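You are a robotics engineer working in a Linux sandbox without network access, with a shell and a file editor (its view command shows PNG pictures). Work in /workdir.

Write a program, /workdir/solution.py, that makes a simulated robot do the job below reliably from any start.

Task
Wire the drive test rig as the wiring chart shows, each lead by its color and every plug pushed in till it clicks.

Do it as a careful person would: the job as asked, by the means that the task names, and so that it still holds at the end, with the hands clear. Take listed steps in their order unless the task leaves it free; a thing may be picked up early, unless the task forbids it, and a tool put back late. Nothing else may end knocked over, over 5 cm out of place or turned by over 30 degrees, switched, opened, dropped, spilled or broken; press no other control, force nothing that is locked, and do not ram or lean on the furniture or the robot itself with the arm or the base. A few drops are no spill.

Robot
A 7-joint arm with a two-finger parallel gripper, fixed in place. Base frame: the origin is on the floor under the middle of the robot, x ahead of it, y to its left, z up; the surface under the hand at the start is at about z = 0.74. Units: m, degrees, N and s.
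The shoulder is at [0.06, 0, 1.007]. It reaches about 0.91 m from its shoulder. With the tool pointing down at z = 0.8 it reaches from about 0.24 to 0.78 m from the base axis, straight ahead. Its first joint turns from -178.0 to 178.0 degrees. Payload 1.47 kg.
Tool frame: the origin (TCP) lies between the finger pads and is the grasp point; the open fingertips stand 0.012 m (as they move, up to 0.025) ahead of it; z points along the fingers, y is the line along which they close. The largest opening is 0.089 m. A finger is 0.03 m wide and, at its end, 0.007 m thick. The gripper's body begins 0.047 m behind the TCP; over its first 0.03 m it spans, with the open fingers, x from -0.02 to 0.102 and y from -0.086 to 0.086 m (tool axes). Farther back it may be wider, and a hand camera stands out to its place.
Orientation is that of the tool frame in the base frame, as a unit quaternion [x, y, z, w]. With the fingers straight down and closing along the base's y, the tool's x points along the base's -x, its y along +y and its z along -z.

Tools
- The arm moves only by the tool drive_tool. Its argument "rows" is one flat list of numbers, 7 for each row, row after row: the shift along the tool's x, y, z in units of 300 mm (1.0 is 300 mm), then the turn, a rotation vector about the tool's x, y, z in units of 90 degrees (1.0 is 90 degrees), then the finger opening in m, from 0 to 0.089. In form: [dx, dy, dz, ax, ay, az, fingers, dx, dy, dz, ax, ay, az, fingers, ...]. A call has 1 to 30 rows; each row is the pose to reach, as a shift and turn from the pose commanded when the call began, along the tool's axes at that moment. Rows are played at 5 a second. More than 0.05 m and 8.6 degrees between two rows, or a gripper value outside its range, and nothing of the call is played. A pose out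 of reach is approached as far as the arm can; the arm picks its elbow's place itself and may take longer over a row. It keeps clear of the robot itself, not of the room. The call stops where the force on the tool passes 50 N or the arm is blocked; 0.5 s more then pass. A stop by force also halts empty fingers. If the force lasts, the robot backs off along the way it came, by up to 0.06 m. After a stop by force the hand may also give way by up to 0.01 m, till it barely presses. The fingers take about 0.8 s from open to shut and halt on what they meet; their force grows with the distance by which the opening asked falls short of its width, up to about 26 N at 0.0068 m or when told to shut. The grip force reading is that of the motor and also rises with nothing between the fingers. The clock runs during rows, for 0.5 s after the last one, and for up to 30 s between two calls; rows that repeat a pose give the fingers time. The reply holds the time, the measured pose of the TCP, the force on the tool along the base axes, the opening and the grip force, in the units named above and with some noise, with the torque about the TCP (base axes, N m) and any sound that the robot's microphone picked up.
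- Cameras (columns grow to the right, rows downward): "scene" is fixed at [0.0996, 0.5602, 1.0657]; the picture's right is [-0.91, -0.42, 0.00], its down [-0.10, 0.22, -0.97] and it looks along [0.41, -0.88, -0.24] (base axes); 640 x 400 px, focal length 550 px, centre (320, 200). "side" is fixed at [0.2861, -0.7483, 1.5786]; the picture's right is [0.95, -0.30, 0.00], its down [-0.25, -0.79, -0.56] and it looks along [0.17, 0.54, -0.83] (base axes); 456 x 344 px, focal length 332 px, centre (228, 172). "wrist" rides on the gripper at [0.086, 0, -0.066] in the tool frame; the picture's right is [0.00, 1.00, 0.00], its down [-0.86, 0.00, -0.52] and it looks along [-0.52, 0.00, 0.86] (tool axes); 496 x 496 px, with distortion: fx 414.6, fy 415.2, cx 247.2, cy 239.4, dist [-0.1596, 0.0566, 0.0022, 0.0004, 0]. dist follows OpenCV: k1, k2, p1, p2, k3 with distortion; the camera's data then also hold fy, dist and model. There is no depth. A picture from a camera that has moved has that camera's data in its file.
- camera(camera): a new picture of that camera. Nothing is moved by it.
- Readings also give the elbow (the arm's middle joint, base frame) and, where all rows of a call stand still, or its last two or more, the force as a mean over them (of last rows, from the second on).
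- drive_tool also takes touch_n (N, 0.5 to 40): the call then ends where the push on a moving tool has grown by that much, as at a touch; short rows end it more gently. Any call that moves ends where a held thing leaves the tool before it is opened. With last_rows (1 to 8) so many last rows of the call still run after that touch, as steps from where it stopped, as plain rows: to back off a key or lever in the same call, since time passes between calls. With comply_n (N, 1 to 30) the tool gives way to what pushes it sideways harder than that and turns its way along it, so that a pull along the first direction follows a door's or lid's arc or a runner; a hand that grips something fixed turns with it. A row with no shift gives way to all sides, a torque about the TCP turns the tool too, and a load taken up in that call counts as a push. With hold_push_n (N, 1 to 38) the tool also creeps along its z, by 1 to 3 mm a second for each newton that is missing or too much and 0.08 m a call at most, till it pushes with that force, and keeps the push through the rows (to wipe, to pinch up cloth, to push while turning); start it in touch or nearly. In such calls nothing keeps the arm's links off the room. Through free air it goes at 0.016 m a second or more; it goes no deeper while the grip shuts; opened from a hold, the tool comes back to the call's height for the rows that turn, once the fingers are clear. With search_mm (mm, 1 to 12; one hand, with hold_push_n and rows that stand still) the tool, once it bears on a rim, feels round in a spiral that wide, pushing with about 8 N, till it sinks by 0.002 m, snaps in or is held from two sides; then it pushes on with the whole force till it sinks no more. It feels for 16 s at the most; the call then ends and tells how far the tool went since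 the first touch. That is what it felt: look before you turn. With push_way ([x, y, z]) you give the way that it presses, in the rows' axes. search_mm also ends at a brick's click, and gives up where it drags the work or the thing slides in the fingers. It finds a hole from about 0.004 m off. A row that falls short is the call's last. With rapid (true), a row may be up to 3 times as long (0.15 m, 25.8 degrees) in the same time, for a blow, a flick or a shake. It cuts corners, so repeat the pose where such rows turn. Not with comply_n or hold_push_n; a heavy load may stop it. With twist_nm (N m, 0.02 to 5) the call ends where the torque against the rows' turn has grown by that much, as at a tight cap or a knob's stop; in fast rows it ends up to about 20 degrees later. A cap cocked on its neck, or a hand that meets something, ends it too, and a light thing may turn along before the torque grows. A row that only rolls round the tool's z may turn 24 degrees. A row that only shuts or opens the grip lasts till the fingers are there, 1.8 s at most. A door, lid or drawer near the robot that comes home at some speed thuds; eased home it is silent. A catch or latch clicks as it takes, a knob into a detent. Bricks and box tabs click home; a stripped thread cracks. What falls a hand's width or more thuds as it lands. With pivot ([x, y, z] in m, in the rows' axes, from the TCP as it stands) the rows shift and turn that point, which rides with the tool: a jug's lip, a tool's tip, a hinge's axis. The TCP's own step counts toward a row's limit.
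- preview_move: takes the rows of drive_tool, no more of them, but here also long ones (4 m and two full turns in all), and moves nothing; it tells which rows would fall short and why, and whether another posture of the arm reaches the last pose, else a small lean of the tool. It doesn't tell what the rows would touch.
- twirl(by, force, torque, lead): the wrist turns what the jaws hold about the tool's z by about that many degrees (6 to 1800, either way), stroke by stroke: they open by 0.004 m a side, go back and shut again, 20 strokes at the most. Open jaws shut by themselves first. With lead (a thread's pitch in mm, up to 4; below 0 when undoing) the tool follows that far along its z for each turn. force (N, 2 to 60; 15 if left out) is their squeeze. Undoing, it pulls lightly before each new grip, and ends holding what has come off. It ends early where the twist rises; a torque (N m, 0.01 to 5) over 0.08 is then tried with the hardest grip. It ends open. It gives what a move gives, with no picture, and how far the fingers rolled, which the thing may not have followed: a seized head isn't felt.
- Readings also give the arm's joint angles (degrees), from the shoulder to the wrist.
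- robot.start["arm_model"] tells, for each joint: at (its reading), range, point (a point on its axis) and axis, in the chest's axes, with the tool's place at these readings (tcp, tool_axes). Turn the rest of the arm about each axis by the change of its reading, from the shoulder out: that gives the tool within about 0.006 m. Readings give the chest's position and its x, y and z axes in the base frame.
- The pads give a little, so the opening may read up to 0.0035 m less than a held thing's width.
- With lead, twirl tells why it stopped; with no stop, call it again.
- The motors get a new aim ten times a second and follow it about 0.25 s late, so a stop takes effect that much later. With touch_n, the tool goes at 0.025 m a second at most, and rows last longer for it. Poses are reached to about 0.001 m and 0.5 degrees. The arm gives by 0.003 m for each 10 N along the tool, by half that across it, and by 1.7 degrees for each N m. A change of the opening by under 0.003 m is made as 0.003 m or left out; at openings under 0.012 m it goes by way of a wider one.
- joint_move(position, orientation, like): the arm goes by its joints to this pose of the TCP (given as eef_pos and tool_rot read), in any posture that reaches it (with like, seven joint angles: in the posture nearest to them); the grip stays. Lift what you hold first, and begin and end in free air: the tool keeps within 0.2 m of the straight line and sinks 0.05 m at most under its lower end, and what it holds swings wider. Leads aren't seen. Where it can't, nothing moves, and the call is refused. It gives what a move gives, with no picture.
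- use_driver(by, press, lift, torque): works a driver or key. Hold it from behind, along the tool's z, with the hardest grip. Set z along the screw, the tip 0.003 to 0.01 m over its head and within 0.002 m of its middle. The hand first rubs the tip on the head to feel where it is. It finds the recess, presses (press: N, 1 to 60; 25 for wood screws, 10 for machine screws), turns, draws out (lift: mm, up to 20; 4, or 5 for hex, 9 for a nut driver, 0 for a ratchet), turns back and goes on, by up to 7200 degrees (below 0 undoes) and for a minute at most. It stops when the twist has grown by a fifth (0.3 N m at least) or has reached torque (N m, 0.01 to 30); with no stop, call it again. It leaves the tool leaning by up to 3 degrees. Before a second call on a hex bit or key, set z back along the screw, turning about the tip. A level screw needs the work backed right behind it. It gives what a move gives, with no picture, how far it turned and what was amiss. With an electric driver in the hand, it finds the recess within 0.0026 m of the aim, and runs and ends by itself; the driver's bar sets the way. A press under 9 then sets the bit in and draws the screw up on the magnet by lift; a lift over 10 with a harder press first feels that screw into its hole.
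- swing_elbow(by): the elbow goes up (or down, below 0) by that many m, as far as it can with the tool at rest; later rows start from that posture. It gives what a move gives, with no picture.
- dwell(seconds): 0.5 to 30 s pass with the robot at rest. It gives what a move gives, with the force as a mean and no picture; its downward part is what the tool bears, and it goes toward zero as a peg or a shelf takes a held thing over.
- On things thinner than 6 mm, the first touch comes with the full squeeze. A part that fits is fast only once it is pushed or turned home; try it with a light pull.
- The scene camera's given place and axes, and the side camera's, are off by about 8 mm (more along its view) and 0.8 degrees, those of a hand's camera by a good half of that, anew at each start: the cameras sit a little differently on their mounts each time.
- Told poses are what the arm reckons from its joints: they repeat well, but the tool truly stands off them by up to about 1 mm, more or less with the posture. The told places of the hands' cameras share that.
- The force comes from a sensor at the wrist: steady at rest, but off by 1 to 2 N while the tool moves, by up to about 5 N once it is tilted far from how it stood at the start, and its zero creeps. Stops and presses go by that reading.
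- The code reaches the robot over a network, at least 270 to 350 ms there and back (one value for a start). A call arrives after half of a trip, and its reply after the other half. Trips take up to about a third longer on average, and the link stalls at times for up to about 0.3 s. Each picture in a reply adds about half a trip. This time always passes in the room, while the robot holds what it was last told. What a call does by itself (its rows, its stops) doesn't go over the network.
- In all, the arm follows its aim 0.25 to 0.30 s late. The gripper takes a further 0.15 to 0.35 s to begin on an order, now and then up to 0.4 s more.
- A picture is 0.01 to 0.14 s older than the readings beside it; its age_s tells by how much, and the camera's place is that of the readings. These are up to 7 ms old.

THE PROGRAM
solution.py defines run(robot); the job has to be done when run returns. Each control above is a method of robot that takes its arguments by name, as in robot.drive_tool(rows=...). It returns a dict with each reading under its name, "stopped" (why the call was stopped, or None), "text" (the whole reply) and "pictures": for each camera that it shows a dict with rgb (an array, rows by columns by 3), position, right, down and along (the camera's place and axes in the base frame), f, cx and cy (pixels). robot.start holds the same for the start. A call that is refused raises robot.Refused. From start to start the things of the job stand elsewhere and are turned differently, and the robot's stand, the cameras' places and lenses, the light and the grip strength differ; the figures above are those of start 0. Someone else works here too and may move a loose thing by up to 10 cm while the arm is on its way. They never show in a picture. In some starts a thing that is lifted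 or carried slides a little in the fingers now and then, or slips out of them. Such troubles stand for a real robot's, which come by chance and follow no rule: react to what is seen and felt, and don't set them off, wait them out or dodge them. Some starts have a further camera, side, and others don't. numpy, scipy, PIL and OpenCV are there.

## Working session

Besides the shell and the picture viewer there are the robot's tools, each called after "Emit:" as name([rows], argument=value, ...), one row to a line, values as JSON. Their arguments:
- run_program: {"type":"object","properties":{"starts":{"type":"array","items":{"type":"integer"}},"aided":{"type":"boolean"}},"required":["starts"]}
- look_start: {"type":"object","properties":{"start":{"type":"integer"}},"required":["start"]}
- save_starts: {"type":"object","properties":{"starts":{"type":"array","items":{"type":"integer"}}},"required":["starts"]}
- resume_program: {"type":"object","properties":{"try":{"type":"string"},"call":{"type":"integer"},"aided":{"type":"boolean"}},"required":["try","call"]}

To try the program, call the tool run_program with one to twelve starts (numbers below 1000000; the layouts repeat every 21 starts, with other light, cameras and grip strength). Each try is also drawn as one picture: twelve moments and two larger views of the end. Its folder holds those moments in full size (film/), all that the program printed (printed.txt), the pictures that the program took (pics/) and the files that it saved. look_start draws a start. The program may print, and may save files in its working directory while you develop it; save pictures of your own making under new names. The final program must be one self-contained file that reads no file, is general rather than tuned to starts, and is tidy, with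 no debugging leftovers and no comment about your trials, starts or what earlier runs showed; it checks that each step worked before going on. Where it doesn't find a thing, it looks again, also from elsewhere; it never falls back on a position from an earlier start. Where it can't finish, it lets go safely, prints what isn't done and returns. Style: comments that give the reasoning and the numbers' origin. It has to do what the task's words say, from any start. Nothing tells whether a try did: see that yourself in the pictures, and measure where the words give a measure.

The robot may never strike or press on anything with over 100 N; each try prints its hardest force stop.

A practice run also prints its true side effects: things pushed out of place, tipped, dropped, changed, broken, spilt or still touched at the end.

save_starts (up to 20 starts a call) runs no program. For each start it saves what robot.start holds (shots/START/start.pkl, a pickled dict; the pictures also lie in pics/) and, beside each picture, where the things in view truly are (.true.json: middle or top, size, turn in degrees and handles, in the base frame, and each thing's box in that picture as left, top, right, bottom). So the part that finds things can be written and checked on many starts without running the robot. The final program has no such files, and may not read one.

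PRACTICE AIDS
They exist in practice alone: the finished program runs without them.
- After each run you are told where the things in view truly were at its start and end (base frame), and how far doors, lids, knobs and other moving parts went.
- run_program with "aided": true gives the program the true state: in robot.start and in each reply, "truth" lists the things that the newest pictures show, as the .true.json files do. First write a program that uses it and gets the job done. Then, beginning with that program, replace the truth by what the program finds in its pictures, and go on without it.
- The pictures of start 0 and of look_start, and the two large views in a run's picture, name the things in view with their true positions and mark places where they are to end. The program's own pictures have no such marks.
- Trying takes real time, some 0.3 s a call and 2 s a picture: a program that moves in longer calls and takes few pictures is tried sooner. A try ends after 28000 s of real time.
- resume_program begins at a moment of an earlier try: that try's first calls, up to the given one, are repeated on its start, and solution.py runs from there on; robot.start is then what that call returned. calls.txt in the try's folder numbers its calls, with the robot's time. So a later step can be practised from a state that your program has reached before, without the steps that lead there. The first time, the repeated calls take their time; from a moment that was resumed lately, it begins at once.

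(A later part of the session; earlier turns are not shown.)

```bash
cd /workdir; cat src/1_head.py src/2_view.py src/3_rig.py
```

```text
"""Wire the drive test rig as its wiring chart shows.

The hand camera finds the rig, is calibrated on the sockets, and then finds each plug by its
colour and shape.  A plug is taken from above by its sides, with the camera over its cable,
carried to its socket and pushed in until the latch is heard.  Each step is checked by picture,
opening, force or sound, and a step that failed is tried again from a fresh look.

Lengths are in m and angles in degrees.  The rig frame has its origin on the bench, under the
mouth of the battery's socket; x points into the sockets, y to the left and z up.
"""
from contextlib import suppress
from dataclasses import dataclass, replace
from functools import cache
from itertools import combinations, permutations, product

import cv2
import numpy as np
from numpy.lib.stride_tricks import sliding_window_view
from scipy.optimize import least_squares
from scipy.spatial.transform import Rotation

MM = 0.001

# ---------------------------------------------------------------------------------------------
# The rig and its leads.  Sizes were measured in calibrated pictures of the hand camera.
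# ---------------------------------------------------------------------------------------------

BENCH_Z = 0.74          # given with the task; the calibration refines it
SOCKET_Z = 42.5 * MM    # all sockets lie in one row on the modules' common front
MODULE_TOP = 78 * MM

# Modules: hue (None where black or grey), then from, to and depth in mm along the row.
MODULES = [(None, -34, 35, 100), (0, 50, 174, 70), (None, 189, 313, 80), (272, 328, 377, 50),
           (178, 392, 556, 80), (46, 571, 627, 60), (120, 643, 699, 60)]

# Sockets: mm to the right of the battery's.
SOCKETS = {"BATTERY OUT": 0, "POWER HUB IN": 72, "POWER HUB 1": 112, "POWER HUB 2": 152,
           "CONTROLLER PWR": 211, "CONTROLLER DATA": 251, "CONTROLLER SENS": 291,
           "GYRO OUT": 352.5, "MOTOR DRIVER PWR": 414, "MOTOR DRIVER DATA": 454,
           "MOTOR DRIVER A": 494, "MOTOR DRIVER B": 534, "MOTOR A IN": 599, "MOTOR B IN": 671}

# The wiring chart, row by row.
CHART = {"red": ("BATTERY OUT", "POWER HUB IN"),
         "black": ("POWER HUB 1", "CONTROLLER PWR"),
         "orange": ("POWER HUB 2", "MOTOR DRIVER PWR"),
         "white": ("CONTROLLER SENS", "GYRO OUT"),
         "blue": ("CONTROLLER DATA", "MOTOR DRIVER DATA"),
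         "yellow": ("MOTOR DRIVER A", "MOTOR A IN"),
         "green": ("MOTOR DRIVER B", "MOTOR B IN")}
COLOUR_OF = {socket: colour for colour, ends in CHART.items() for socket in ends}


@dataclass(frozen=True)
class Kind:
    """A kind of connector, in mm: the plug's nose and the bright rim round its socket."""
    nose: tuple             # length, width, height
    rim: tuple              # width, height
    round: bool = False
    metal: bool = True      # else the nose has the lead's colour


BARREL = Kind((10, 5.5, 5.5), (7.15, 7.15), round=True)
MOTOR = Kind((9, 10.7, 6.7), (12.3, 8.3), metal=False)
KINDS = {"red": Kind((9, 14, 8.3), (15.5, 9.9), metal=False), "black": BARREL, "orange": BARREL,
         "white": Kind((9, 12, 4.5), (13.7, 6.2)), "blue": Kind((13, 12, 8), (13.55, 9.7)),
         "yellow": MOTOR, "green": MOTOR}

# Every plug has the same body, with a conical cable boot behind it.
BODY = np.array([26, 17, 13]) * MM
BOOT = 10 * MM
CABLE = 4 * MM


class Trouble(Exception):
    """A step did not work; the message says which."""


def socket_mouth(name):
    return np.array([0, -SOCKETS[name] * MM, SOCKET_Z])


def turn(yaw=0.0, pitch=0.0, roll=0.0):
    """Rotation matrix of a thing whose x heads along yaw and is raised by pitch."""
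    return Rotation.from_euler("ZYX", [yaw, -pitch, roll], degrees=True).as_matrix()


def hand_axes(yaw=0.0, pitch=0.0):
    """The tool's axes: fingers down and leaning forward by pitch, the camera behind them."""
    return turn(yaw, pitch) @ np.diag([-1.0, 1.0, -1.0])


def wrapped(angle):
    return (angle + 180) % 360 - 180


def ramp(value, zero, one):
    return np.clip((value - zero) / (one - zero), 0, 1)


@dataclass(frozen=True)
class Pose:
    """A place and its axes (the columns of a matrix)."""
    at: np.ndarray
    axes: np.ndarray

    def __call__(self, points):
        return np.asarray(points) @ self.axes.T + self.at

    def __matmul__(self, other):
        return Pose(self(other.at), self.axes @ other.axes)

    @property
    def inverse(self):
        return Pose(-self.at @ self.axes, self.axes.T)

    @property
    def yaw(self):
        """Heading, taken from the level y axis, which tool and plug have alike."""
        return np.degrees(np.arctan2(-self.axes[0, 1], self.axes[1, 1]))

    def shifted(self, x=0.0, y=0.0, z=0.0):
        """Moved along the axes of the frame that it is given in."""
        return Pose(self.at + [x, y, z], self.axes)

    def step_to(self, other):
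        """Shift and rotation vector, in this pose's own axes, that lead to the other."""
        step = self.inverse @ other
        return np.r_[step.at, Rotation.from_matrix(step.axes).as_rotvec(degrees=True)]

    def stepped(self, step):
        return self @ Pose(np.asarray(step[:3]),
                           Rotation.from_rotvec(step[3:], degrees=True).as_matrix())


IDENTITY = Pose(np.zeros(3), np.eye(3))


# ---------------------------------------------------------------------------------------------
# Pictures
# ---------------------------------------------------------------------------------------------

class View:
    """A picture with its camera, placed in a frame of choice."""

    def __init__(self, picture, frame=IDENTITY, mount_error=np.zeros(6)):
        self.picture = picture
        self.rgb = np.ascontiguousarray(picture["rgb"][..., :3], np.uint8)
        axes = np.array([picture[key] for key in ("right", "down", "along")], float).T
        told = Pose(np.array(picture["position"], float), Rotation.from_matrix(axes).as_matrix())
        self.pose = frame.inverse @ told.stepped(mount_error)
        self.focal = np.array([picture["f"], picture.get("fy", picture["f"])], float)
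        self.centre = np.array([picture["cx"], picture["cy"]], float)
        self.dist = np.array(picture.get("dist", np.zeros(5)), float)

    def project(self, points):
        """Pixels of points; those behind or far beside the camera land outside the picture."""
        local = self.pose.inverse(points)
        depth = np.maximum(local[..., 2], 1e-4)
        x, y = (np.clip(local[..., i] / depth, -1.5, 1.5) for i in (0, 1))
        k1, k2, p1, p2, k3 = self.dist
        r2 = x * x + y * y
        gain = 1 + r2 * (k1 + r2 * (k2 + r2 * k3))
        bent = np.stack([x * gain + 2 * p1 * x * y + p2 * (r2 + 2 * x * x),
                         y * gain + p1 * (r2 + 2 * y * y) + 2 * p2 * x * y], -1)
        return bent * self.focal + self.centre

    def rays(self):
        """Each pixel's line of sight."""
        rows, columns = self.rgb.shape[:2]
        bent = (np.dstack(np.meshgrid(np.arange(columns), np.arange(rows))) - self.centre) / self.focal
        straight = bent
        for _ in range(4):
            r2 = (straight ** 2).sum(-1, keepdims=True)
            straight = bent / (1 + r2 * (self.dist[0] + r2 * self.dist[1]))
        return np.dstack([straight, np.ones((rows, columns))]) @ self.pose.axes.T

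    def shows(self, points, margin=0):
        pixels = self.project(points)
        size = np.array(self.rgb.shape[1::-1])
        return ((pixels >= margin) & (pixels <= size - 1 - margin)).all(-1)

    def sample(self, image, points):
        """The image's values at a 2-D array of points, zero outside of it."""
        return sample(image, self.project(points))


def sample(image, pixels):
    pixels = pixels.astype(np.float32)
    return cv2.remap(image, pixels[..., 0], pixels[..., 1], cv2.INTER_LINEAR)


def grid(xs, ys, z):
    """Points of a level plane, x along the rows' index and y along the columns'."""
    return np.stack(np.broadcast_arrays(xs[:, None], ys[None, :], z), -1)


# ---------------------------------------------------------------------------------------------
# Finding the rig
# ---------------------------------------------------------------------------------------------

def locate_rig(pictures):
    """The rig's frame to a centimetre or two, from the row of coloured modules, or None.

    Each picture is laid onto the level of the modules' tops and of their fronts, and the
    row is slid and turned over these maps to where most of it meets its own hue.
    """
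    cell, border = 8 * MM, 100
    xs = np.arange(-border, border + 125) * cell            # origins 0 to 1 m ahead
    ys = np.arange(-border - 100, border + 100) * cell      # and 0.8 m to either side
    coloured = [module for module in MODULES if module[0] is not None]
    levels = [MODULE_TOP, 20 * MM]
    maps = np.zeros((len(coloured), len(levels), len(xs), len(ys)), np.float32)
    for picture in pictures:
        view = View(picture)
        hue, saturation, value = cv2.split(
            cv2.cvtColor(view.rgb.astype(np.float32), cv2.COLOR_RGB2HSV))
        vivid = ramp(saturation, 0.35, 0.55) * (value > 25)
        weight = 1.0 if "dist" in picture else 0.4      # the hand camera is nearer and truer
        for j, height in enumerate(levels):
            pixels = view.project(grid(xs, ys, BENCH_Z + height))
            for i, module in enumerate(coloured):
                match = vivid * ramp(abs(wrapped(hue - module[0])), 22, 12)
                maps[i, j] += weight * sample(match.astype(np.float32), pixels)

    best = (0.0, None, None)
    for yaw in np.arange(-80, 80, 1.0):
        found = np.zeros((len(coloured), 125, 200), np.float32)
        for i, (_, left, right, depth) in enumerate(coloured):
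            # Level, mm behind the front and weight: the hue has to reach to the top's far
            # end and to the front's foot, and to stop there.
            spots = [(0, 8, 1), (0, depth - 8, 1), (1, 0, 1), (0, depth + 12, -1), (1, -16, -1)]
            for (j, x, weight), y in product(spots, -np.linspace(left + 5, right - 5, 5)):
                row, column, _ = np.rint(turn(yaw) @ [x, y, 0] * MM / cell + border).astype(int)
                found[i] += weight / 15 * maps[i, j, row:row + 125, column:column + 200]
        score = np.sqrt(found.clip(0)).sum(0)       # the root favours places where all fit
        row, column = np.unravel_index(score.argmax(), score.shape)
        if score[row, column] > best[0]:
            origin = np.array([xs[border + row], ys[border + column], BENCH_Z])
            best = (score[row, column], Pose(origin, turn(yaw)), found[:, row, column])
    return best[1] if best[1] is not None and (best[2] > 0.15).sum() >= 4 else None


def find_socket(view, name, reach):
    """Where a free socket shows on the rig's front, within reach of its place, or None.

    A socket is a dark hole with a thin bright rim.  The front is redrawn flat on, where the
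    rim has its true size and can be matched with a drawing of it.
    """
    kind, cell = KINDS[COLOUR_OF[name]], 0.25
    half = np.array(kind.rim) / 2

    def mesh(margin):
        wide, high = np.ceil((half + margin) / cell)
        return np.meshgrid(np.arange(-wide, wide + 1) * cell, np.arange(-high, high + 1) * cell)

    y, z = mesh(1.5)
    outside = np.hypot(y, z) - half[0] if kind.round else np.maximum(abs(y) - half[0],
                                                                     abs(z) - half[1])
    front = 0.1 if name == "BATTERY OUT" else 0.6       # how bright the module is beside the rim
    drawing = np.exp(-outside ** 2 / 0.3) * (1 - front / 2) + front * ramp(outside, -0.5, 0.5)
    y, z = mesh(1.5 + reach / MM)
    patch = view.sample(view.rgb, socket_mouth(name) + np.stack([0 * y, y, z], -1) * MM)
    lightness = patch.min(-1).astype(np.float32) + patch.max(-1)
    score = cv2.matchTemplate(lightness, drawing.astype(np.float32), cv2.TM_CCOEFF_NORMED)
    row, column = np.unravel_index(score.argmax(), score.shape)
    if score[row, column] < 0.62 or not (0 < row < len(score) - 1
                                         and 0 < column < score.shape[1] - 1):
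        return None

    def summit(line, i):
        before, top, after = line[i - 1:i + 2]
        return i + (before - after) / (2 * (before - 2 * top + after) - 1e-9) - len(line) // 2

    offset = np.array([0, summit(score[row], column), summit(score[:, column], row)])
    return socket_mouth(name) + offset * cell * MM


def calibrate(pictures, rig, mount_error, reaches, centred=()):
    """Fit the rig's frame and the hand camera's mounting error to the sockets in pictures.

    Seen with the hand turned and leaning in different ways, the two can be told apart, though
    poorly sideways.  That is settled by plugs held in the middle of the fingers: `centred`
    lists a picture, such a plug's place in the base frame and the column where it showed.
    Each round looks for the sockets within a shorter reach of where the last one put them.
    Returns both, and for each picture the number of sockets that agree with the fit.
    """
    spread = np.r_[[5 * MM] * 3, [0.5] * 3]     # of the mounting error, as given with the task
    agreeing = np.zeros(len(pictures), int)
    for reach in reaches:
        sightings = []
        for picture in pictures:
            view = View(picture, rig, mount_error)
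            places = {name: find_socket(view, name, reach) for name in SOCKETS
                      if view.shows(socket_mouth(name), margin=30)
                      and np.linalg.norm(socket_mouth(name) - view.pose.at) < 0.3}
            names = [name for name in places if places[name] is not None]
            sightings.append((np.reshape([socket_mouth(name) for name in names], (-1, 3)),
                              view.project(np.reshape([places[name] for name in names], (-1, 3)))))
        if sum(len(mouths) for mouths, _ in sightings) < 3:
            break

        def unpack(x, rig=rig):
            return rig.stepped([*x[:3], 0, 0, x[3]]), x[4:]

        def misses(x):
            return [View(picture, *unpack(x)).project(mouths) - pixels
                    for picture, (mouths, pixels) in zip(pictures, sightings)]

        def residuals(x):
            # A rim's middle is measured to 0.3 px, but the arm's own error shifts all of a
            # picture's rims alike by about 1 px.  A held plug's middle is measured to 0.5 px.
            rims = [np.vstack([(miss - miss.mean(0)) / 0.3, miss.mean(0)])
                    for miss in misses(x) if len(miss)]
            columns = [View(picture, IDENTITY, x[4:]).project(point)[0] - column
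                       for picture, point, column in centred]
            return np.r_[np.vstack(rims).ravel(), np.divide(columns, 0.5), x[4:] / spread,
                         (rig.at[2] + x[2] - BENCH_Z) / (0.5 * MM)]

        fit = least_squares(residuals, np.r_[np.zeros(4), mount_error], loss="soft_l1",
                            x_scale=np.r_[[5 * MM] * 3, 1, spread])
        agreeing = np.array([(np.linalg.norm(miss, axis=1) < 2).sum() for miss in misses(fit.x)])
        rig, mount_error = unpack(fit.x)
    return rig, mount_error, agreeing
```

```bash
cd /workdir; cat src/4_plugs.py src/5_arm.py
```

```text
# ---------------------------------------------------------------------------------------------
# Finding plugs
# ---------------------------------------------------------------------------------------------

# Hue and how far it may stray, once the picture is balanced on the grey bench.
HUES = {"red": (1, 13), "orange": (27, 13), "yellow": (54, 14), "green": (122, 30),
        "blue": (220, 22)}
BOARD_EDGE = -5 * MM        # the modules' board stands out before their front
BENCH = (-0.33, -0.775, 0.19)       # its near and right edges, and where other things begin
SHOWING = 0.7               # least share of a plug that stands for the whole


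def box(xs, ys, zs):
    return np.array([[x, y, z] for x in xs for y in ys for z in zs], float)


def fingertip(opening):
    """How far the fingertips stand ahead of the TCP; they swing on an arc as they shut."""
    return np.interp(opening, [0, 0.017, 0.03, 0.05, 0.089], [24.3, 25.3, 24.9, 23.1, 12.3]) * MM


def finger_shapes(opening):
    """Convex parts of both fingers, as points in the tool frame."""
    inner, tip = opening / 2 / MM, fingertip(opening) / MM
    pad = box((-15, 15), (inner, inner + 7), (tip, tip - 50))
    knuckle = box((-15, 15), (inner, inner + 14), (tip - 17, tip - 50))
    link = np.vstack([box((-15, 15), (inner + 2, inner + 24), (tip - 40,)),
                      box((-20, 20), (15, 75), (-50,))])
    return [part * [MM, side * MM, MM] for part in (pad, knuckle, link) for side in (1, -1)]


class Sight:
    """A view of the bench, sorted pixel by pixel into the leads' colours and bare bench.

    What is neither (the rig, the fingers, other things) speaks neither for a plug nor against.
    """

    def __init__(self, view, tool, opening):
        self.view = view
        rgb = cv2.GaussianBlur(view.rgb.astype(np.float32), (0, 0), 0.7)
        self.logarithm = np.log(rgb + 25)       # edges count alike in light and in shade
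        fingers = np.zeros(rgb.shape[:2], np.uint8)
        for part in finger_shapes(opening):
            outline = cv2.convexHull(view.project(tool(part)).astype(np.float32))
            cv2.fillConvexPoly(fingers, np.rint(outline).astype(np.int32), 1)
        self.unhidden = 1 - cv2.dilate(fingers, np.ones((5, 5))).astype(np.float32)
        rays = view.rays()
        landing = view.pose.at[0] + rays[..., 0] * view.pose.at[2] / np.maximum(-rays[..., 2], 1e-3)
        self.usable = usable = self.unhidden * (landing < BOARD_EDGE)

        _, saturation, value = cv2.split(cv2.cvtColor(rgb, cv2.COLOR_RGB2HSV))
        grey = (usable > 0) & (saturation < 0.3) & (value > 40)
        cast = np.median(rgb[grey], axis=0) if grey.any() else np.full(3, 128, np.float32)
        rgb *= cast.mean() / cast
        hue, saturation, value = cv2.split(cv2.cvtColor(rgb, cv2.COLOR_RGB2HSV))
        window = 0.07 / view.pose.at[2] * view.focal[0]     # 7 cm: a plug is the lesser part
        lightness = value / local_median(np.where(grey, value, np.nan), window, cast.mean())
        vivid = ramp(saturation, 0.2, 0.6) * ramp(lightness, 0.3, 0.5)
        shares = {colour: vivid * ramp(abs(wrapped(hue - middle)), stray + 3, stray - 3)
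                  for colour, (middle, stray) in HUES.items()}
        shares["white"] = ramp(lightness, 1.05, 1.35) * ramp(saturation, 0.3, 0.15)
        shares["black"] = ramp(lightness, 0.65, 0.35) * (1 - vivid)
        self.colours = shares       # these take in the rig, too
        self.shares = {colour: share * usable for colour, share in shares.items()}
        self.bench = np.clip(1 - vivid - shares["white"] - shares["black"], 0, 1) * usable


def local_median(image, window, default):
    """Median of the finite values in a window round each pixel, taken from 15 x 15 of them."""
    step = max(1, int(window / 15))
    thinned = image[::step, ::step]
    windows = sliding_window_view(np.pad(thinned, 7, constant_values=np.nan), (15, 15))
    ranked = np.sort(windows.reshape(*thinned.shape, -1))
    count = np.isfinite(ranked).sum(-1)
    median = np.take_along_axis(ranked, count[..., None] // 2, -1)[..., 0]
    median[count < 10] = default
    return cv2.resize(median, image.shape[::-1], interpolation=cv2.INTER_LINEAR)


@dataclass(frozen=True, eq=False)
class Plug:
    colour: str
    pose: Pose                  # of the body's middle, x toward the nose
    match: float = 0.0          # 1 where the picture shows just its outline
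    socket: str = None          # where it is seated
    cable: np.ndarray = None    # points from the boot to the lead's middle

    def shapes(self):
        """Points of its convex parts: body, boot, nose and the first bit of cable."""
        kind, front = KINDS[self.colour], BODY[0] / 2
        angles = np.radians(np.arange(0, 360, 30))

        def rod(*rings):
            return np.vstack([np.c_[0 * angles + x, np.cos(angles) * width / 2,
                                    np.sin(angles) * width / 2] for x, width in rings])

        length, width, height = np.array(kind.nose) * MM
        nose = (rod((front, width), (front + length, width)) if kind.round else
                box((front, front + length), (width / 2, -width / 2), (height / 2, -height / 2)))
        end = -front - BOOT
        return [self.pose(points) for points in (
            box(*np.outer(BODY / 2 - 0.3 * MM, [1, -1])), rod((-front, 8.4 * MM), (end, 6 * MM)),
            nose, rod((end, CABLE), (end - 12 * MM, CABLE)))]

    def distances(self, eye, points):
        """For each part, how far points of a level plane lie outside its outline from the eye."""
        distances = []
        for shape in self.shapes():
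            rays = shape - eye
            cast = rays[:, :2] * ((points[0, 0, 2] - eye[2]) / rays[:, 2:]) + eye[:2]
            hull = cast[cv2.convexHull(cast.astype(np.float32), returnPoints=False)[:, 0]]
            edges = np.roll(hull, -1, axis=0) - hull
            normals = edges[:, ::-1] * [1, -1] / np.linalg.norm(edges, axis=1, keepdims=True)
            beyond = normals @ points[..., :2].reshape(-1, 2).T - (hull * normals).sum(1)[:, None]
            distances.append(beyond.max(0).reshape(points.shape[:2]))
        return distances

    def template(self, eye, points):
        """+1 where it shows its colour, -1 in a ring round it and 0 where either may be."""
        body, boot, nose, cable = self.distances(eye, points)
        solid = np.minimum(body, boot)
        if not KINDS[self.colour].metal:
            solid = np.minimum(solid, nose)
        ring = (solid > MM) & (solid < 6 * MM) & (nose > MM) & (cable > 3 * MM)
        template = np.where((solid < 0) | (cable < 0), 1, -1 * ring).astype(np.float32)
        return template / abs(template).sum()

    def edges(self, eye):
        """Points, a millimetre apart, and directions of the edges that show from the eye."""
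        kind, eye = KINDS[self.colour], self.pose.inverse(eye)
        half, nose = BODY / 2 - 0.4 * MM, np.array(kind.nose) * MM / 2      # rounded edges
        lines = []
        for middle, size in [(np.zeros(3), half)] + [([BODY[0] / 2 + nose[0], 0, 0], nose)] * (
                not kind.round):
            for axis in range(3):
                for corner in box(*[(0,) if i == axis else (1, -1) for i in range(3)]):
                    if ((eye - middle) * corner > size).any():      # a face of it is turned to us
                        lines.append((middle + corner * size, np.eye(3)[axis] * (size[axis] - MM)))
        aside = np.cross(eye, [1, 0, 0]) / np.linalg.norm(eye[1:])
        for side in (aside, -aside):        # the boot's two flanks
            lines.append((side * 3.5 * MM - [BODY[0] / 2 + 0.6 * BOOT, 0, 0],
                          side * 0.45 * MM + [3.8 * MM, 0, 0]))
        points, directions = [], []
        for middle, reach in lines:
            count = int(2 * np.linalg.norm(reach) / MM) + 1
            points += [middle + share * reach for share in np.linspace(-1, 1, count)]
            directions += [reach / np.linalg.norm(reach)] * count
        points, directions = np.array(points), np.array(directions)
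        # The body hides a point if the way from it to the eye runs through the body.
        crossings = (np.array([-1, 1])[:, None, None] * (half - 0.3 * MM) - points) / (eye - points)
        hidden = np.maximum(crossings.min(0).max(-1), 0) < crossings.max(0).min(-1)
        return points[~hidden], directions[~hidden]


def lying_at(xy, yaw):
    return Pose(np.array([*xy[:2], BODY[2] / 2]), turn(yaw))


def match_plug(sight, colour, point, yaws=range(-180, 180, 10)):
    """The best of some headings, and of the places within 12 mm of a point, for a lying plug.

    Right at the rig's foot a plug is judged by the part of it that shows against the bench.
    """
    cell, reach = 1.2 * MM, 10
    steps = np.arange(-32 - reach, 33 + reach) * cell
    points = grid(point[0] + steps, point[1] + steps, BODY[2] / 2)
    evidence = sight.view.sample(sight.shares[colour] - sight.bench, points)
    usable = sight.view.sample(sight.usable, points)
    best = Plug(colour, lying_at(point, 0))
    for yaw in yaws:
        template = Plug(colour, lying_at(point, yaw)).template(
            sight.view.pose.at, points[reach:-reach, reach:-reach])
        showing = cv2.matchTemplate(usable, abs(template), cv2.TM_CCORR)
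        scores = cv2.matchTemplate(evidence, template, cv2.TM_CCORR) / np.maximum(showing, SHOWING)
        if scores.max() > best.match:
            shift = np.array(np.unravel_index(scores.argmax(), scores.shape)) - reach
            best = Plug(colour, lying_at(point[:2] + shift * cell, yaw), scores.max())
    return best


def fit_plug(sights, plug, spread, held=False):
    """Move a plug's pose until its edges lie on those in the pictures; returns how well, too.

    `spread` is how far it may well be off, along and about its own axes.  The contrast across
    each edge point is tabled once; then clouds of poses, ever narrower, are scored on the table.
    """
    spread, random = np.asarray(spread, float), np.random.default_rng(0)
    offsets = np.arange(-40, 40.1, 0.25)        # px across an edge
    mean = np.zeros(6)
    for narrowing in (1.0, 0.3):
        here = Plug(plug.colour, plug.pose.stepped(mean * spread))
        tables, slopes = [], []
        for sight in sights:
            project = sight.view.project
            points, directions = here.edges(sight.view.pose.at)
            pixels = project(here.pose(points))
            along = project(here.pose(points + directions * MM)) - pixels
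            across = along[:, ::-1] * [1, -1] / np.linalg.norm(along, axis=1, keepdims=True)
            ladder = pixels[:, None] + across[:, None] * offsets[:, None]
            contrast = np.linalg.norm(sample(sight.logarithm, ladder + across[:, None])
                                      - sample(sight.logarithm, ladder - across[:, None]), axis=-1)
            seen = sample(np.ones_like(sight.unhidden) if held else sight.unhidden, ladder)
            tables.append(np.where(seen > 0.99, contrast / (contrast + 0.4), 0.2))
            slopes.append(np.stack([
                ((project(plug.pose.stepped((mean + 0.1 * unit) * spread)(points)) - pixels)
                 * across).sum(-1) / 0.1 for unit in np.eye(6)]))
        table, slope = np.vstack(tables), np.hstack(slopes)
        centre, cover = mean, np.eye(6) * narrowing ** 2
        for _ in range(7):
            cloud = random.multivariate_normal(centre, cover, 1200)
            rungs = np.rint((cloud - mean) @ slope / 0.25).astype(int) + len(offsets) // 2
            fits = table[np.arange(len(table)), np.clip(rungs, 0, len(offsets) - 1)].mean(1)
            best = cloud[np.argsort(0.006 * (cloud ** 2).sum(1) - fits)[:50]]
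            centre, cover = best.mean(0), 1.5 * np.cov(best.T)
        mean = centre
    return replace(plug, pose=plug.pose.stepped(mean * spread)), fits.max()


def find_plugs(sight, colour):
    """The plugs of a colour that lie on the bench in a sight, the best matched first."""
    cell = 1.5 * MM
    points = grid(np.arange(BENCH[0], 0, cell), np.arange(*BENCH[1:], cell), BODY[2] / 2)
    # A cable fills a third of a 13 mm square, a plug's body all of it.
    fill, usable = (cv2.blur(sight.view.sample(image, points), (9, 9))
                    for image in (sight.shares[colour], sight.usable))
    fill *= (abs(points - sight.view.pose.at)[..., 1] < 0.3) / np.maximum(usable, SHOWING)
    plugs = []
    for _ in range(5):
        if fill.max() < 0.6:
            break
        blob = points[np.unravel_index(cv2.blur(fill, (7, 7)).argmax(), fill.shape)]
        plug = match_plug(sight, colour, blob)
        fill[np.linalg.norm(points - blob, axis=-1) < 12 * MM] = 0
        fill[np.minimum.reduce(plug.distances(sight.view.pose.at, points)) < 3 * MM] = 0
        if plug.match > 0.4:
            plugs.append(plug)
    return sorted(plugs, key=lambda plug: -plug.match)


# ---------------------------------------------------------------------------------------------
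# The arm
# ---------------------------------------------------------------------------------------------

OPEN = 0.089


class Kinematics:
    """The arm's model, to tell beforehand what it reaches and in which posture.

    With the camera behind the fingers the last joint stands near +-180 degrees, across the
    gap in its range.  So the wrist has two windings (+1 and -1, that joint's sign).  One
    serves the bench's right and one its left; between them the elbow has to swing out.
    """

    def __init__(self, start):
        model = start["arm_model"]
        chest = Pose(np.array(start["chest position"]), np.array(start["chest axes"]).T)
        self.readings = np.array(model["at"], float)
        self.points = chest(model["point"])
        self.axes = np.array(model["axis"]) @ chest.axes.T
        self.tool = chest @ Pose(np.array(model["tcp"]), np.array(model["tool_axes"]).T)
        self.shoulder = self.points[1]
        self.limits = np.array(model["range"], float) + [4, -4]
        self.limits[3, 0] = 45      # the elbow is straight at 23 degrees: 12 mm of reach spare

    def forward(self, joints):
        """The tool's pose, and each joint's point and axis."""
        chain, points, axes = IDENTITY, [], []
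        for point, axis, angle in zip(self.points, self.axes, np.radians(joints - self.readings)):
            points.append(chain(point))
            axes.append(chain.axes @ axis)
            rotation = cv2.Rodrigues(axis * angle)[0]
            chain = chain @ Pose(point - rotation @ point, rotation)
        return chain @ self.tool, np.array(points), np.array(axes)

    def azimuth(self, point):
        return np.degrees(np.arctan2(point[1] - self.shoulder[1], point[0] - self.shoulder[0]))

    def posture(self, pose, winding):
        """Joint angles for a pose and the elbow's swing out of the upright, inf if none."""
        limits = self.limits.copy()
        limits[6, 0 if winding > 0 else 1] = 0
        ease = 0.004 * np.eye(7)[[2, 4]]        # a slight liking for unrolled arm links

        def residuals(joints):
            tool = self.forward(joints)[0]
            twist = Rotation.from_matrix(tool.axes @ pose.axes.T).as_rotvec(degrees=True)
            return np.r_[(tool.at - pose.at) / MM, 3 * twist, ease @ joints]

        def jacobian(joints):
            tool, points, axes = self.forward(joints)
            return np.vstack([np.radians(np.cross(axes, tool.at - points).T) / MM,
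                              3 * axes.T, ease])

        azimuth = self.azimuth(pose.at)
        roll = 180 * winding + wrapped(azimuth - pose.yaw)
        seed = np.clip([azimuth, 15, 20 * winding, 110, 0, 55, roll], *(limits + [1, -1]).T)
        fit = least_squares(residuals, seed, jacobian, bounds=limits.T, max_nfev=60, xtol=1e-4)
        if np.abs(fit.fun[:6]).max() > 1:
            return fit.x, np.inf
        points = self.forward(fit.x)[1] - self.shoulder
        level, bent = np.cross(points[4], [0, 0, 1]), np.cross(points[4], points[3])
        cosine = level @ bent / np.linalg.norm(level) / np.linalg.norm(bent)
        return fit.x, np.degrees(np.arccos(np.clip(cosine, -1, 1)))


class Arm:
    """Moves the tool through poses given in `frame` and takes the hand camera's pictures."""

    def __init__(self, robot):
        self.robot = robot
        self.kinematics = Kinematics(robot.start)
        self.frame = IDENTITY
        self.mount_error = np.zeros(6)
        self.reply = robot.start
        self.opening = min(OPEN, self.reply["finger_gap"])
        self._aim = self._measured()        # the commanded pose, in the base frame

    def _measured(self):
        return Pose(np.array(self.reply["eef_pos"], float),
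                    Rotation.from_quat(self.reply["tool_rot"]).as_matrix())

    @property
    def pose(self):
        return self.frame.inverse @ self._measured()

    @property
    def aim(self):
        return self.frame.inverse @ self._aim

    @property
    def gap(self):
        return self.reply["finger_gap"]

    @property
    def force(self):
        return np.array(self.reply.get("mean force", self.reply["ft_force"])) @ self.frame.axes

    @property
    def winding(self):
        return 1 if self.reply["joint angles"][6] > 0 else -1

    def bearing(self, point):
        """The heading from the shoulder to a point."""
        return self.kinematics.azimuth(self.frame(point)) - self.frame.yaw

    @property
    def at_ease(self):
        """Move by move the elbow drifts aside, where the arm is less true and meets its limits."""
        return abs(self.reply["joint angles"][2]) < 75

    def heard(self, word):
        return word in str(self.reply.get("heard"))

    def picture(self):
        return self.robot.camera(camera="wrist")["pictures"]["wrist"]

    def view(self):
        return View(self.picture(), self.frame, self.mount_error)

    def sight(self):
        return Sight(self.view(), self.pose, self.gap)

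    def _path(self, stops, step, angle):
        """Poses in the base frame from the aim through the stops, clear of the arm's foot."""
        shoulder, poses = self.kinematics.shoulder, [self._aim]
        for stop in stops:
            start, end = poses[-1], self.frame @ stop
            shift = start.step_to(end)
            count = int(max(1, np.ceil(np.linalg.norm(shift[:3]) / step),
                            np.ceil(np.linalg.norm(shift[3:]) / angle)))
            nearest = min(0.3, *(np.linalg.norm((pose.at - shoulder)[:2]) for pose in (start, end)))
            for share in np.arange(1, count + 1) / count:
                pose = start.stepped(shift * share)
                outward = (pose.at - shoulder)[:2]
                poses.append(pose.shifted(*outward * max(0, nearest / np.linalg.norm(outward) - 1)))
        return poses[1:]

    def _rows(self, poses):
        units = np.array([0.3] * 3 + [90.0] * 3)
        return [float(number) for pose in poses
                for number in (*self._aim.step_to(pose) / units, self.opening)]

    def move(self, *stops, step=0.035, opening=None, rest=0, **options):
        """Go straight from stop to stop, by `step` a row, and stay `rest` rows at the last.

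        Returns whether the tool got there, rather than being stopped or falling short.
        """
        if opening is not None:
            self.opening = opening
        poses = self._path(stops, step, angle=7)
        poses += poses[-1:] * rest
        for first in range(0, len(poses), 30):
            part = poses[first:first + 30]
            self.reply = self.robot.drive_tool(rows=self._rows(part), **options)
            if self.reply["stopped"] or "out of reach" in self.reply["text"]:
                self._aim = self._measured()
                return False
            self._aim = part[-1]
        return True

    def go(self, *stops, **options):
        """A move through free air, which has to get there."""
        if not self.move(*stops, **options):
            raise Trouble(f"the hand did not get there ({self.reply['stopped'] or 'out of reach'})")
        # Rows count from the commanded pose, which is never told.  The measured one scatters
        # round it by 0.3 mm, so a share of a small difference keeps the two in step.
        lag = self._aim.step_to(self._measured())
        self._aim = self._aim.stepped(lag * (1 if np.linalg.norm(lag[:3]) > 1.2 * MM else 0.3))

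    def grip(self, opening):
        """Set the opening; such a row lasts until the fingers are there."""
        self.move(self.aim, opening=opening)

    def feel(self, search_mm):
        """Feel for a hole along the frame's x; a harder push would tilt the yielding hand."""
        self.reply = self.robot.drive_tool(
            rows=self._rows([self._aim] * 10), hold_push_n=10, search_mm=search_mm,
            push_way=self.aim.axes[0].tolist())
        self._aim = self._measured()

    def swing_for(self, poses, winding):
        """The widest swing of the elbow that these poses need, inf if one is out of reach."""
        widest = 0.0
        for pose in poses:
            widest = max(widest, self.kinematics.posture(self.frame @ pose, winding)[1])
            if widest == np.inf:
                break
        return widest

    def can_follow(self, stops):
        """Whether the arm, from its present posture, would get through these stops."""
        rows = self._rows(self._path(stops, step=0.15, angle=45))
        return "would fall short" not in self.robot.preview_move(rows=rows)["text"]

    def rewind(self, pose, joints):
        """Go to a pose by the joints, in the posture nearest to these, if the arm can."""
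        target = self.frame @ pose
        with suppress(self.robot.Refused):      # then nothing has moved
            self.reply = self.robot.joint_move(
                position=target.at.tolist(), like=joints.tolist(),
                orientation=Rotation.from_matrix(target.axes).as_quat().tolist())
            self._aim = self._measured()
```

```bash
cd /workdir; cat src/6_leads.py
```

```text
# ---------------------------------------------------------------------------------------------
# Where the cables run
# ---------------------------------------------------------------------------------------------

LINK = 6 * MM       # a cable is kept as points this far apart, from its plug's boot on


def seated_at(socket):
    return Pose(socket_mouth(socket) - [BODY[0] / 2, 0, 0], np.eye(3))


def half_length(colour):
    """From a boot to the lead's middle; the leads are cut to suit the span they bridge."""
    left, right = CHART[colour]
    return (126 + 0.31 * (SOCKETS[right] - SOCKETS[left])) * MM


def sag(height, arc):
    """A cable's height along its length: its stiffness carries it 12 cm before it lies."""
    return CABLE / 2 + (height - CABLE / 2) * np.interp(arc / MM, [0, 20, 45, 95, 125],
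                                                        [1, 0.92, 0.7, 0.25, 0])


def in_socket(sights, socket):
    """How clearly a plug of the right colour sits in a socket, from 0 to 1.

    The body's top and the cable's start both have to show, from every side that they are
    seen from: a module or a plug lying below may pass for them in one picture.
    """
    top, stub = (seated_at(socket)(grid(xs * MM, np.arange(-4, 4.1) * MM, z))
                 for xs, z in [(np.arange(-10, 6, 2), BODY[2] / 2), (np.arange(-38, -20, 2), -MM)])
    return min((sight.view.sample(sight.colours[COLOUR_OF[socket]], part).max(1).mean()
                for sight, part in product(sights, (top, stub))
                if sight.view.sample(sight.unhidden, part).min() > 0.99), default=0.5)


def trace(sights, plug):
    """The plug with the points of its cable up to the lead's middle, and how well they fit.

    Many gently bent paths are grown side by side, and those that keep to the lead's colour
    survive.  Other colours count as neither, so a path runs on under a crossing cable.
    """
    images = [(sight.view, sight.shares[plug.colour] - 0.4 * sight.bench) for sight in sights
              if sight.view.shows(plug.pose.at)]
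    bends = np.array([0, 4, -4, 10, -10, 18, -18, 28, -28])
    paths = plug.pose([[[-BODY[0] / 2 - BOOT, 0, 0]]])
    headings, scores = np.array([plug.pose.yaw + 180]), np.zeros(1)
    for arc in np.arange(LINK, half_length(plug.colour), LINK):
        parents = np.repeat(np.arange(len(paths)), len(bends))
        headings = (headings[:, None] + bends).ravel()
        scores = (scores[:, None] - (bends / 30) ** 2).ravel()
        last = paths[parents, -1]
        ends = last + LINK * np.c_[np.cos(np.radians(headings)), np.sin(np.radians(headings)),
                                   0 * headings]
        ends[:, 2] = sag(plug.pose.at[2], arc)
        probes = np.stack([ends, (ends + last) / 2])
        scores += np.max([np.where(view.shows(probes), view.sample(image, probes), -0.4)
                          for view, image in images], axis=0).mean(0)
        ranked = np.argsort(-scores)
        states = np.c_[ends[ranked, :2] / (1.5 * MM), headings[ranked] / 8].round()
        kept = ranked[np.sort(np.unique(states, axis=0, return_index=True)[1])[:300]]
        paths = np.concatenate([paths[parents[kept]], ends[kept, None]], axis=1)
        headings, scores = headings[kept], scores[kept]
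    return replace(plug, cable=paths[0]), scores[0]


def with_cable(sights, plug):
    """The plug with its cable traced.  A loose one's nose is the end that has no cable."""
    flipped = replace(plug, pose=lying_at(plug.pose.at, plug.pose.yaw + 180))
    return max((trace(sights, end) for end in [plug] + [flipped] * (not plug.socket)),
               key=lambda traced: traced[1])[0]


def strand(socket, middle=None):
    """A plug as it will sit in a socket, its cable curving toward the lead's middle.

    Unless told, the middle is where it comes to lie once both plugs are in.
    """
    colour, pose = COLOUR_OF[socket], seated_at(socket)
    length, boot = half_length(colour), pose([-BODY[0] / 2 - BOOT, 0, 0])
    if middle is None:
        aside = np.mean([socket_mouth(name)[1] for name in CHART[colour]]) - boot[1]
        middle = boot + [-np.sqrt(length ** 2 - aside ** 2), aside, 0]
    chord = (middle - boot) * [1, 1, 0]
    chord *= 0.95 * length / np.linalg.norm(chord)
    controls = [boot, boot - [60 * MM, 0, 0], boot + chord * [1, 0.75, 0], boot + chord]
    t = np.linspace(0, 1, int(length / LINK) + 1)[:, None]
    cable = sum(weight * t ** i * (1 - t) ** (3 - i) * control
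                for i, (weight, control) in enumerate(zip((1, 3, 3, 1), controls)))
    cable[:, 2] = sag(SOCKET_Z, t[:, 0] * length)
    return Plug(colour, pose, socket=socket, cable=cable)


# ---------------------------------------------------------------------------------------------
# Room for the fingers
# ---------------------------------------------------------------------------------------------

AJAR = 0.026        # 4.5 mm to each side of a plug, and clear of one in the next socket
NIP = 0.016         # 6 mm to each side of a cable
BLOCKED = 3.0       # hindrance at which the fingers do not go in
PAD_FRONT = BODY[0] / 2 - 5 * MM        # so that the plug goes home before the pads meet the rig

# Ways to hold a plug: the hand's lean, the fingertips' height over the bench, and a cost for
# the smaller hold.  Leaning keeps the hand off the rig; high tips stay over a lying cable.
HOLD_COSTS = {(0, 2 * MM): 0.0, (0, 5 * MM): 0.1, (10, 2 * MM): 0.1, (10, 5 * MM): 0.25,
              (20, 2 * MM): 0.3, (30, 2 * MM): 1.0}

# Where the fingers may come down before they slide to a plug, in mm along its axes: on it,
# beside it and just high enough to pass over it, or astride its nose or its cable.
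SLIDES = np.array([(0, 0, 0)] + [(0, y, 12.5) for y in (12, -12, 24, -24, 36, -36, 48, -48)]
                  + [(x, 0, 0) for x in (15, -15, 30, -30)]) * MM


@dataclass(frozen=True, eq=False)
class Grab:
    """A way for the fingers to a plug or its cable."""
    tool: Pose                  # where they shut
    opening: float
    slide: np.ndarray           # from there to where they come down
    cost: float
    hold: tuple = None          # of a plug, one of HOLD_COSTS
    drag: np.ndarray = None     # of a cable, once it is pinched

    @property
    def stops(self):
        landing = self.tool.shifted(*self.slide)
        return [landing, landing.shifted(*-self.slide[:2]), self.tool]


def backed(tool, height):
    """The tool drawn back along its fingers until the TCP is at least that high."""
    return tool.shifted(*tool.axes[:, 2] * max(0.0, height - tool.at[2]) / tool.axes[2, 2])


def fingers_at(pose, ahead, lean, clearance):
    """The tool's pose with the pads' front corners `ahead` of a pose, astride its x axis, and
    their rear corners `clearance` over the bench."""
    front, rear = box((-15 * MM, 15 * MM), (0,), (fingertip(BODY[1]),)) @ hand_axes(0, lean).T
    at = pose.at + turn(pose.yaw) @ [ahead - front[0], 0, 0]
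    return Pose(np.r_[at[:2], clearance - rear[2]], hand_axes(pose.yaw, lean))


def beside(plug, others, reach):
    """Whether one of the others' cables passes within reach of a plug's body."""
    return any((abs(plug.pose.inverse(other.cable)[:, :2]) < BODY[:2] / 2 + reach).all(1).any()
               for other in others)


def intrusion(points, opening):
    """How deep points of the tool frame lie in or between the pads, and in the whole hand.

    Each part counts from its lower end upward, as the hand comes in along its fingers.  The
    sizes, in mm, were measured in pictures of the scene camera.
    """
    x, y, z = np.moveaxis(points, -1, 0) / MM
    up, inner = fingertip(opening) / MM - z, opening / MM / 2
    linkage = np.interp(up, [38, 42, 52, 68], [inner + 13, inner + 17, inner + 19, 62])
    # Pads, their linkage, body and camera: middle along x, half depth, half width, lower end.
    depths = [np.minimum(np.minimum(depth - abs(x - middle), width - abs(y)), up - foot) * MM
              for middle, depth, width, foot in [(0, 15.5, inner + 6.5, 0), (0, 8, linkage, 6),
                                                 (2.5, 25, 50, 66), (85, 18, 16, 78)]]
    return depths[0], np.maximum.reduce(depths)


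class Clutter:
    """What stands, lies and hangs round a plug."""

    def __init__(self, plug, plugs, reach=0.08):
        ys = plug.pose.at[1] + np.arange(-reach - 0.02, reach + 0.02, 4 * MM)
        front = [(BOARD_EDGE, 12 * MM), (0, SOCKET_Z), (0, 0.06), (0, MODULE_TOP),
                 (20 * MM, MODULE_TOP + 20 * MM)]
        outline = np.vstack([box(np.linspace(-13, 13, 5), (-8.5, 0, 8.5), (6.5,)),
                             box((-22, -18, 18, 22), (-4, 4), (3,))]) * MM
        firm = [box((x,), ys, (z,)) for x, z in front]
        loose, cables = [np.ones((1, 3))], [np.ones((1, 3))]        # never empty
        leverage, across = [[1]], [[0]]
        for other in plugs:
            if other is plug or not beside(plug, [other], reach):
                continue
            cable = other.cable + [0, 0, CABLE / 2]         # its upper side
            (firm if other.socket else loose).append(other.pose(outline))
            if other.socket:
                # A light push on its first 12 mm is enough to lever a seated plug out.  And
                # wired after the loose plug came to lie here, the cable runs over that.
                firm.append(cable[:3])
                over = (abs(plug.pose.inverse(cable)[:, :2]) < BODY[:2] / 2 + CABLE).all(1)
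                cable[over, 2] = np.maximum(cable[over, 2], BODY[2] + CABLE)
            cables.append(cable)
            arcs = np.arange(1, len(cable) + 1) * LINK
            leverage.append(arcs if other.socket else np.ones(len(cable)))
            across.append(abs(np.gradient(cable[:, 1])) / LINK * bool(other.socket))
        self.firm, self.loose, self.cables = np.vstack(firm), np.vstack(loose), np.vstack(cables)
        self.leverage, self.across = np.concatenate(leverage), np.concatenate(across)

    def hindrance(self, tool, opening, ways, shutting):
        """The cost of each of some ways of the hand: shifts from a pose, by way and stage.

        Firm things must not be touched.  A loose plug may be nudged, but not landed on.  A cable
        may be pushed aside, the farther from a seated plug the better.  But a seated loop is
        taut once pushed 15 mm away from the rig, and a cable that is between the fingers as they
        shut would be carried off.
        """
        firm, cables = tool.inverse(self.firm), tool.inverse(self.cables)
        firm = firm[np.linalg.norm(firm, axis=1) < 0.1 + np.linalg.norm(ways, axis=-1).max()]
        to_go = ways[:, -1:] - ways
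        ahead = np.linalg.norm(to_go[..., :2], axis=-1, keepdims=True)
        shifts = (ways @ tool.axes)[:, :, None]
        touch = intrusion(firm - shifts, opening)[1].max((1, 2), initial=-1)
        nudge = intrusion(tool.inverse(self.loose) - shifts, opening)[1].max(2)
        landing = nudge[np.arange(len(ways)), ways[..., 2].argmin(1)]
        between, depths = intrusion(cables - shifts, opening)
        shoved = depths.clip(0) + ahead * (between > 0)
        stretched = (between > 0) * self.across * -to_go[..., :1]
        costs = (2 * BLOCKED * ramp(touch, -4 * MM, MM) + BLOCKED * ramp(landing, -3 * MM, MM)
                 + 0.5 * ramp(nudge.max(1), -2 * MM, 2 * MM) + 5 * ahead[:, 0, 0]
                 + 2 * (shoved / self.leverage).max((1, 2)) ** 2
                 + BLOCKED * ramp(stretched.max((1, 2)), 0, 15 * MM))
        if shutting:
            caught = np.maximum(between[:, 0], np.where(shoved[:, :-1].any(1), -1, between[:, -1]))
            high = cables[:, 2] < fingertip(opening)
            costs += 2 * (high * ramp(caught, -6 * MM, 3 * MM)).max(1)
        return costs

    def grab(self, tool, opening, height):
        """The least hindered way to a pose, over a thing of that height."""
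        slides = SLIDES @ turn(tool.yaw).T
        slides[:, 2] = slides[:, 2].clip(0, height)
        left = np.r_[np.linspace(1, 0, 7), 0][:, None]      # the last stage is the dip
        costs = self.hindrance(tool, opening, slides[:, None] * np.c_[left, left, np.arange(8) < 7],
                               shutting=True)
        return Grab(tool, opening, slides[costs.argmin()], costs.min())

    def overhangs(self, point):
        """Whether a seated plug is in the way of lifting a point."""
        above = self.firm[(self.firm[:, 2] > 0.03) & (self.firm[:, 0] < BOARD_EDGE)]
        return (np.linalg.norm((above - point)[:, :2], axis=1) < 8 * MM).any()


def plug_grabs(plug, plugs, holds=tuple(HOLD_COSTS)):
    """The ways to take a plug by its sides, the least hindered first."""
    clutter, grabs = Clutter(plug, plugs), []
    trapped = BLOCKED * clutter.overhangs(plug.pose([BODY[0] / 2 + 4 * MM, 0, 0]))
    for hold in holds:
        lean, clearance = hold
        grab = clutter.grab(fingers_at(plug.pose, PAD_FRONT, lean, clearance), AJAR,
                            BODY[2] + 1.5 * MM - clearance)
        grabs.append(replace(grab, cost=grab.cost + HOLD_COSTS[hold] + trapped, hold=hold))
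    return sorted(grabs, key=lambda grab: grab.cost)


def hindrance(plug, plugs):
    """How much a plug is hindered, judged by an upright and a leaning hold."""
    return plug_grabs(plug, plugs, [(0, 5 * MM), (20, 2 * MM)])[0].cost


def way_out(plug, others):
    """How far a plug has to be drawn back, lest its front lift another cable."""
    tip = BODY[0] / 2 + KINDS[plug.colour].nose[0] * MM
    x, y, _ = plug.pose.inverse(np.vstack([other.cable for other in others] + [np.ones(3)])).T
    over = (abs(y) < BODY[1] / 2) & (x > -BODY[0] / 2) & (x < tip + CABLE / 2)
    return tip + CABLE - x[over].min() if over.any() else 0.0


def tug_grabs(plug, plugs, socket):
    """The ways to pinch a plug's cable and drag it back from the rig, the best first.

    They are judged by the room for the fingers, by that for taking the plug afterward, even if
    the springy lead should push it part of the way back, and by its way to the socket.
    """
    others = [other for other in plugs if other is not plug]
    anchors = [end.cable[0] for end in others if end.colour == plug.colour and end.socket]
    drags = box((-0.02, -0.045, -0.07), np.arange(-0.075, 0.08, 0.015), (0,))
    drags = drags[np.linalg.norm(drags, axis=1) > 0.04]     # less would just spring back
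    ways = drags[:, None] * np.linspace(0, 1, 10)[:, None] + [0, 0, 2 * MM]

    @cache
    def outlook(x_cm, y_cm):
        shift = np.array([x_cm, y_cm, 0]) * 0.01
        room = np.mean([hindrance(replace(plug, pose=plug.pose.shifted(*shift * share)), others)
                        for share in ([1, 1, 0], [0.5, 0.8, 0])])
        return (min(room, BLOCKED) + 2 * ramp(np.linalg.norm(shift), 0.04, 0)
                + 5 * np.linalg.norm(plug.pose.at + shift - socket_mouth(socket))
                + 0.3 * (x_cm > -4))        # sideways alone helps least

    clutter, grabs = Clutter(plug, others, reach=0.28), []
    for link, lean in product(range(2, len(plug.cable) - 2, 2), (0, 12, -12)):
        pinch, along = plug.cable[link], plug.cable[link - 2] - plug.cable[link + 2]
        yaw = wrapped(2 * np.degrees(np.arctan2(along[1], along[0]))) / 2   # either way round
        tool = fingers_at(Pose(pinch, turn(yaw)), 15 * MM, lean, MM)
        grab = clutter.grab(tool, NIP, 2 * CABLE)
        if grab.cost >= BLOCKED or tool.at[0] > BOARD_EDGE:
            continue
        # A plug goes along with a pinch within 4 cm.  From 8 cm on it is only drawn after its
        # cable, by as much as that is pulled along its own line.
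        drawn = (-drags @ along / np.linalg.norm(along)).clip(0) / LINK
        trailing = plug.cable[np.minimum(drawn.astype(int), link)] - plug.cable[0]
        shifts = trailing + ramp(link * LINK, 0.08, 0.04) * (drags - trailing)
        after = [outlook(*np.rint(shift[:2] / 0.01)) for shift in shifts]
        # The pinch keeps off the bench's edges and leaves slack in the cable to a seated mate.
        ends, rest = pinch + drags, 2 * half_length(plug.colour) - link * LINK
        strain = sum(ramp(rest - np.linalg.norm(ends - at, axis=1), 0.035, 0.015)
                     for at in anchors) + (ends[:, :2] < np.add(BENCH[:2], 0.04)).any(1)
        costs = (grab.cost + clutter.hindrance(tool, CABLE, ways, shutting=False) + after
                 + 0.02 * link + 0.03 * abs(lean) + BLOCKED * strain)
        note("option", link, lean, grab.cost, [(drags[i][:2] / MM, shifts[i][:2] / MM, costs[i], after[i], strain[i]) for i in np.argsort(costs)[:1]]) if lean == 0 and globals().get("VERBOSE") else None
        grabs += [replace(grab, cost=costs[i], drag=drags[i]) for i in np.argsort(costs)[:3]]
    return sorted(grabs, key=lambda grab: grab.cost)


# ---------------------------------------------------------------------------------------------
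# The order of work
# ---------------------------------------------------------------------------------------------

def harm(colour, plug, plugs):
    """What wiring a lead does to a loose plug of another: it may hang its cable over the plug,
    or drag it along with the part that sweeps over the bench."""
    strands = [strand(socket) for socket in CHART[colour]]
    if not beside(plug, strands + [end for end in plugs if end.colour == colour], 0.12):
        return 0.0
    hung = np.mean([hindrance(replace(plug, pose=plug.pose.shifted(y=y)), strands)
                    for y in (-6 * MM, 0, 6 * MM)]) - hindrance(plug, [])
    swept = np.vstack([end.cable[10:] for end in plugs if end.colour == colour]
                      + [end.cable[end.cable[:, 2] < BODY[2]] for end in strands])
    hull = cv2.convexHull(swept[:, :2].astype(np.float32))
    inside = cv2.pointPolygonTest(hull, tuple(plug.pose.at[:2].tolist()), True)
    gap = min(np.linalg.norm((end.cable - plug.pose.at)[:, :2], axis=1).min() for end in strands)
    return max(0.0, hung) + 0.3 * ramp(gap, 0.05, 0.02) + ramp(inside, -15 * MM, 5 * MM)


def buried(plug, other, sights):
    """How badly another plug's cable lies on top of this plug or its cable, from 0 to 1.

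    Near the plug, the upper cable would be lifted with it; near the middle it just slides off.
    """
    top = plug.pose(box(np.arange(12, -24, -6) * MM, (-5 * MM, 0, 5 * MM), (BODY[2] / 2,)))
    points = np.vstack([top, plug.cable])
    weights = np.r_[np.ones(len(top)), np.linspace(0.6, 0.1, len(plug.cable))]
    gaps = np.linalg.norm(points[:, None, :2] - other.cable[:, :2], axis=-1).min(1)
    upper = np.mean([sight.view.sample(sight.shares[other.colour] - sight.shares[plug.colour],
                                       points[None])[0] for sight in sights
                     if sight.view.shows(plug.pose.at)], axis=0)
    return (weights * (gaps < LINK) * ramp(upper, 0.1, 0.4)).max()


def plan_order(plugs, sights):
    """The order of the unfinished leads in which they get least into each other's way."""
    loose = [plug for plug in plugs if not plug.socket]
    colours = [colour for colour in CHART if any(plug.colour == colour for plug in loose)]
    costs = {pair: 0.0 for pair in permutations(colours, 2)}      # of one going before the other
    for (first, later), plug in product(costs, loose):
        if plug.colour == later:        # at worst it has to be tugged free
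            costs[first, later] += min(harm(first, plug, plugs), 1.4)
        elif plug.colour == first:
            ends = [end for end in plugs if end.colour == later]
            costs[first, later] += (hindrance(plug, ends) - hindrance(plug, [])
                                    + 3 * max(buried(plug, end, sights) for end in ends))
    note("costs", {f"{a[:3]}<{b[:3]}": round(float(c), 1) for (a, b), c in costs.items() if c > 0.15})
    return min(permutations(colours),
               key=lambda order: sum(costs[pair] for pair in combinations(order, 2)))


def free_spot(plug, others):
    """The best place to lay a plug down, a little back from where it is held."""
    spots = [replace(plug, pose=lying_at(at, np.clip(plug.pose.yaw, -45, 45)))
             for at in box(np.minimum(plug.pose.at[0], [-0.06, -0.09]),
                           plug.pose.at[1] + np.arange(-0.04, 0.045, 0.01), (0,))]
    return min(spots, key=lambda spot: hindrance(spot, others) + beside(spot, others, CABLE)
               + 5 * np.linalg.norm(spot.pose.at - plug.pose.at)).pose
```

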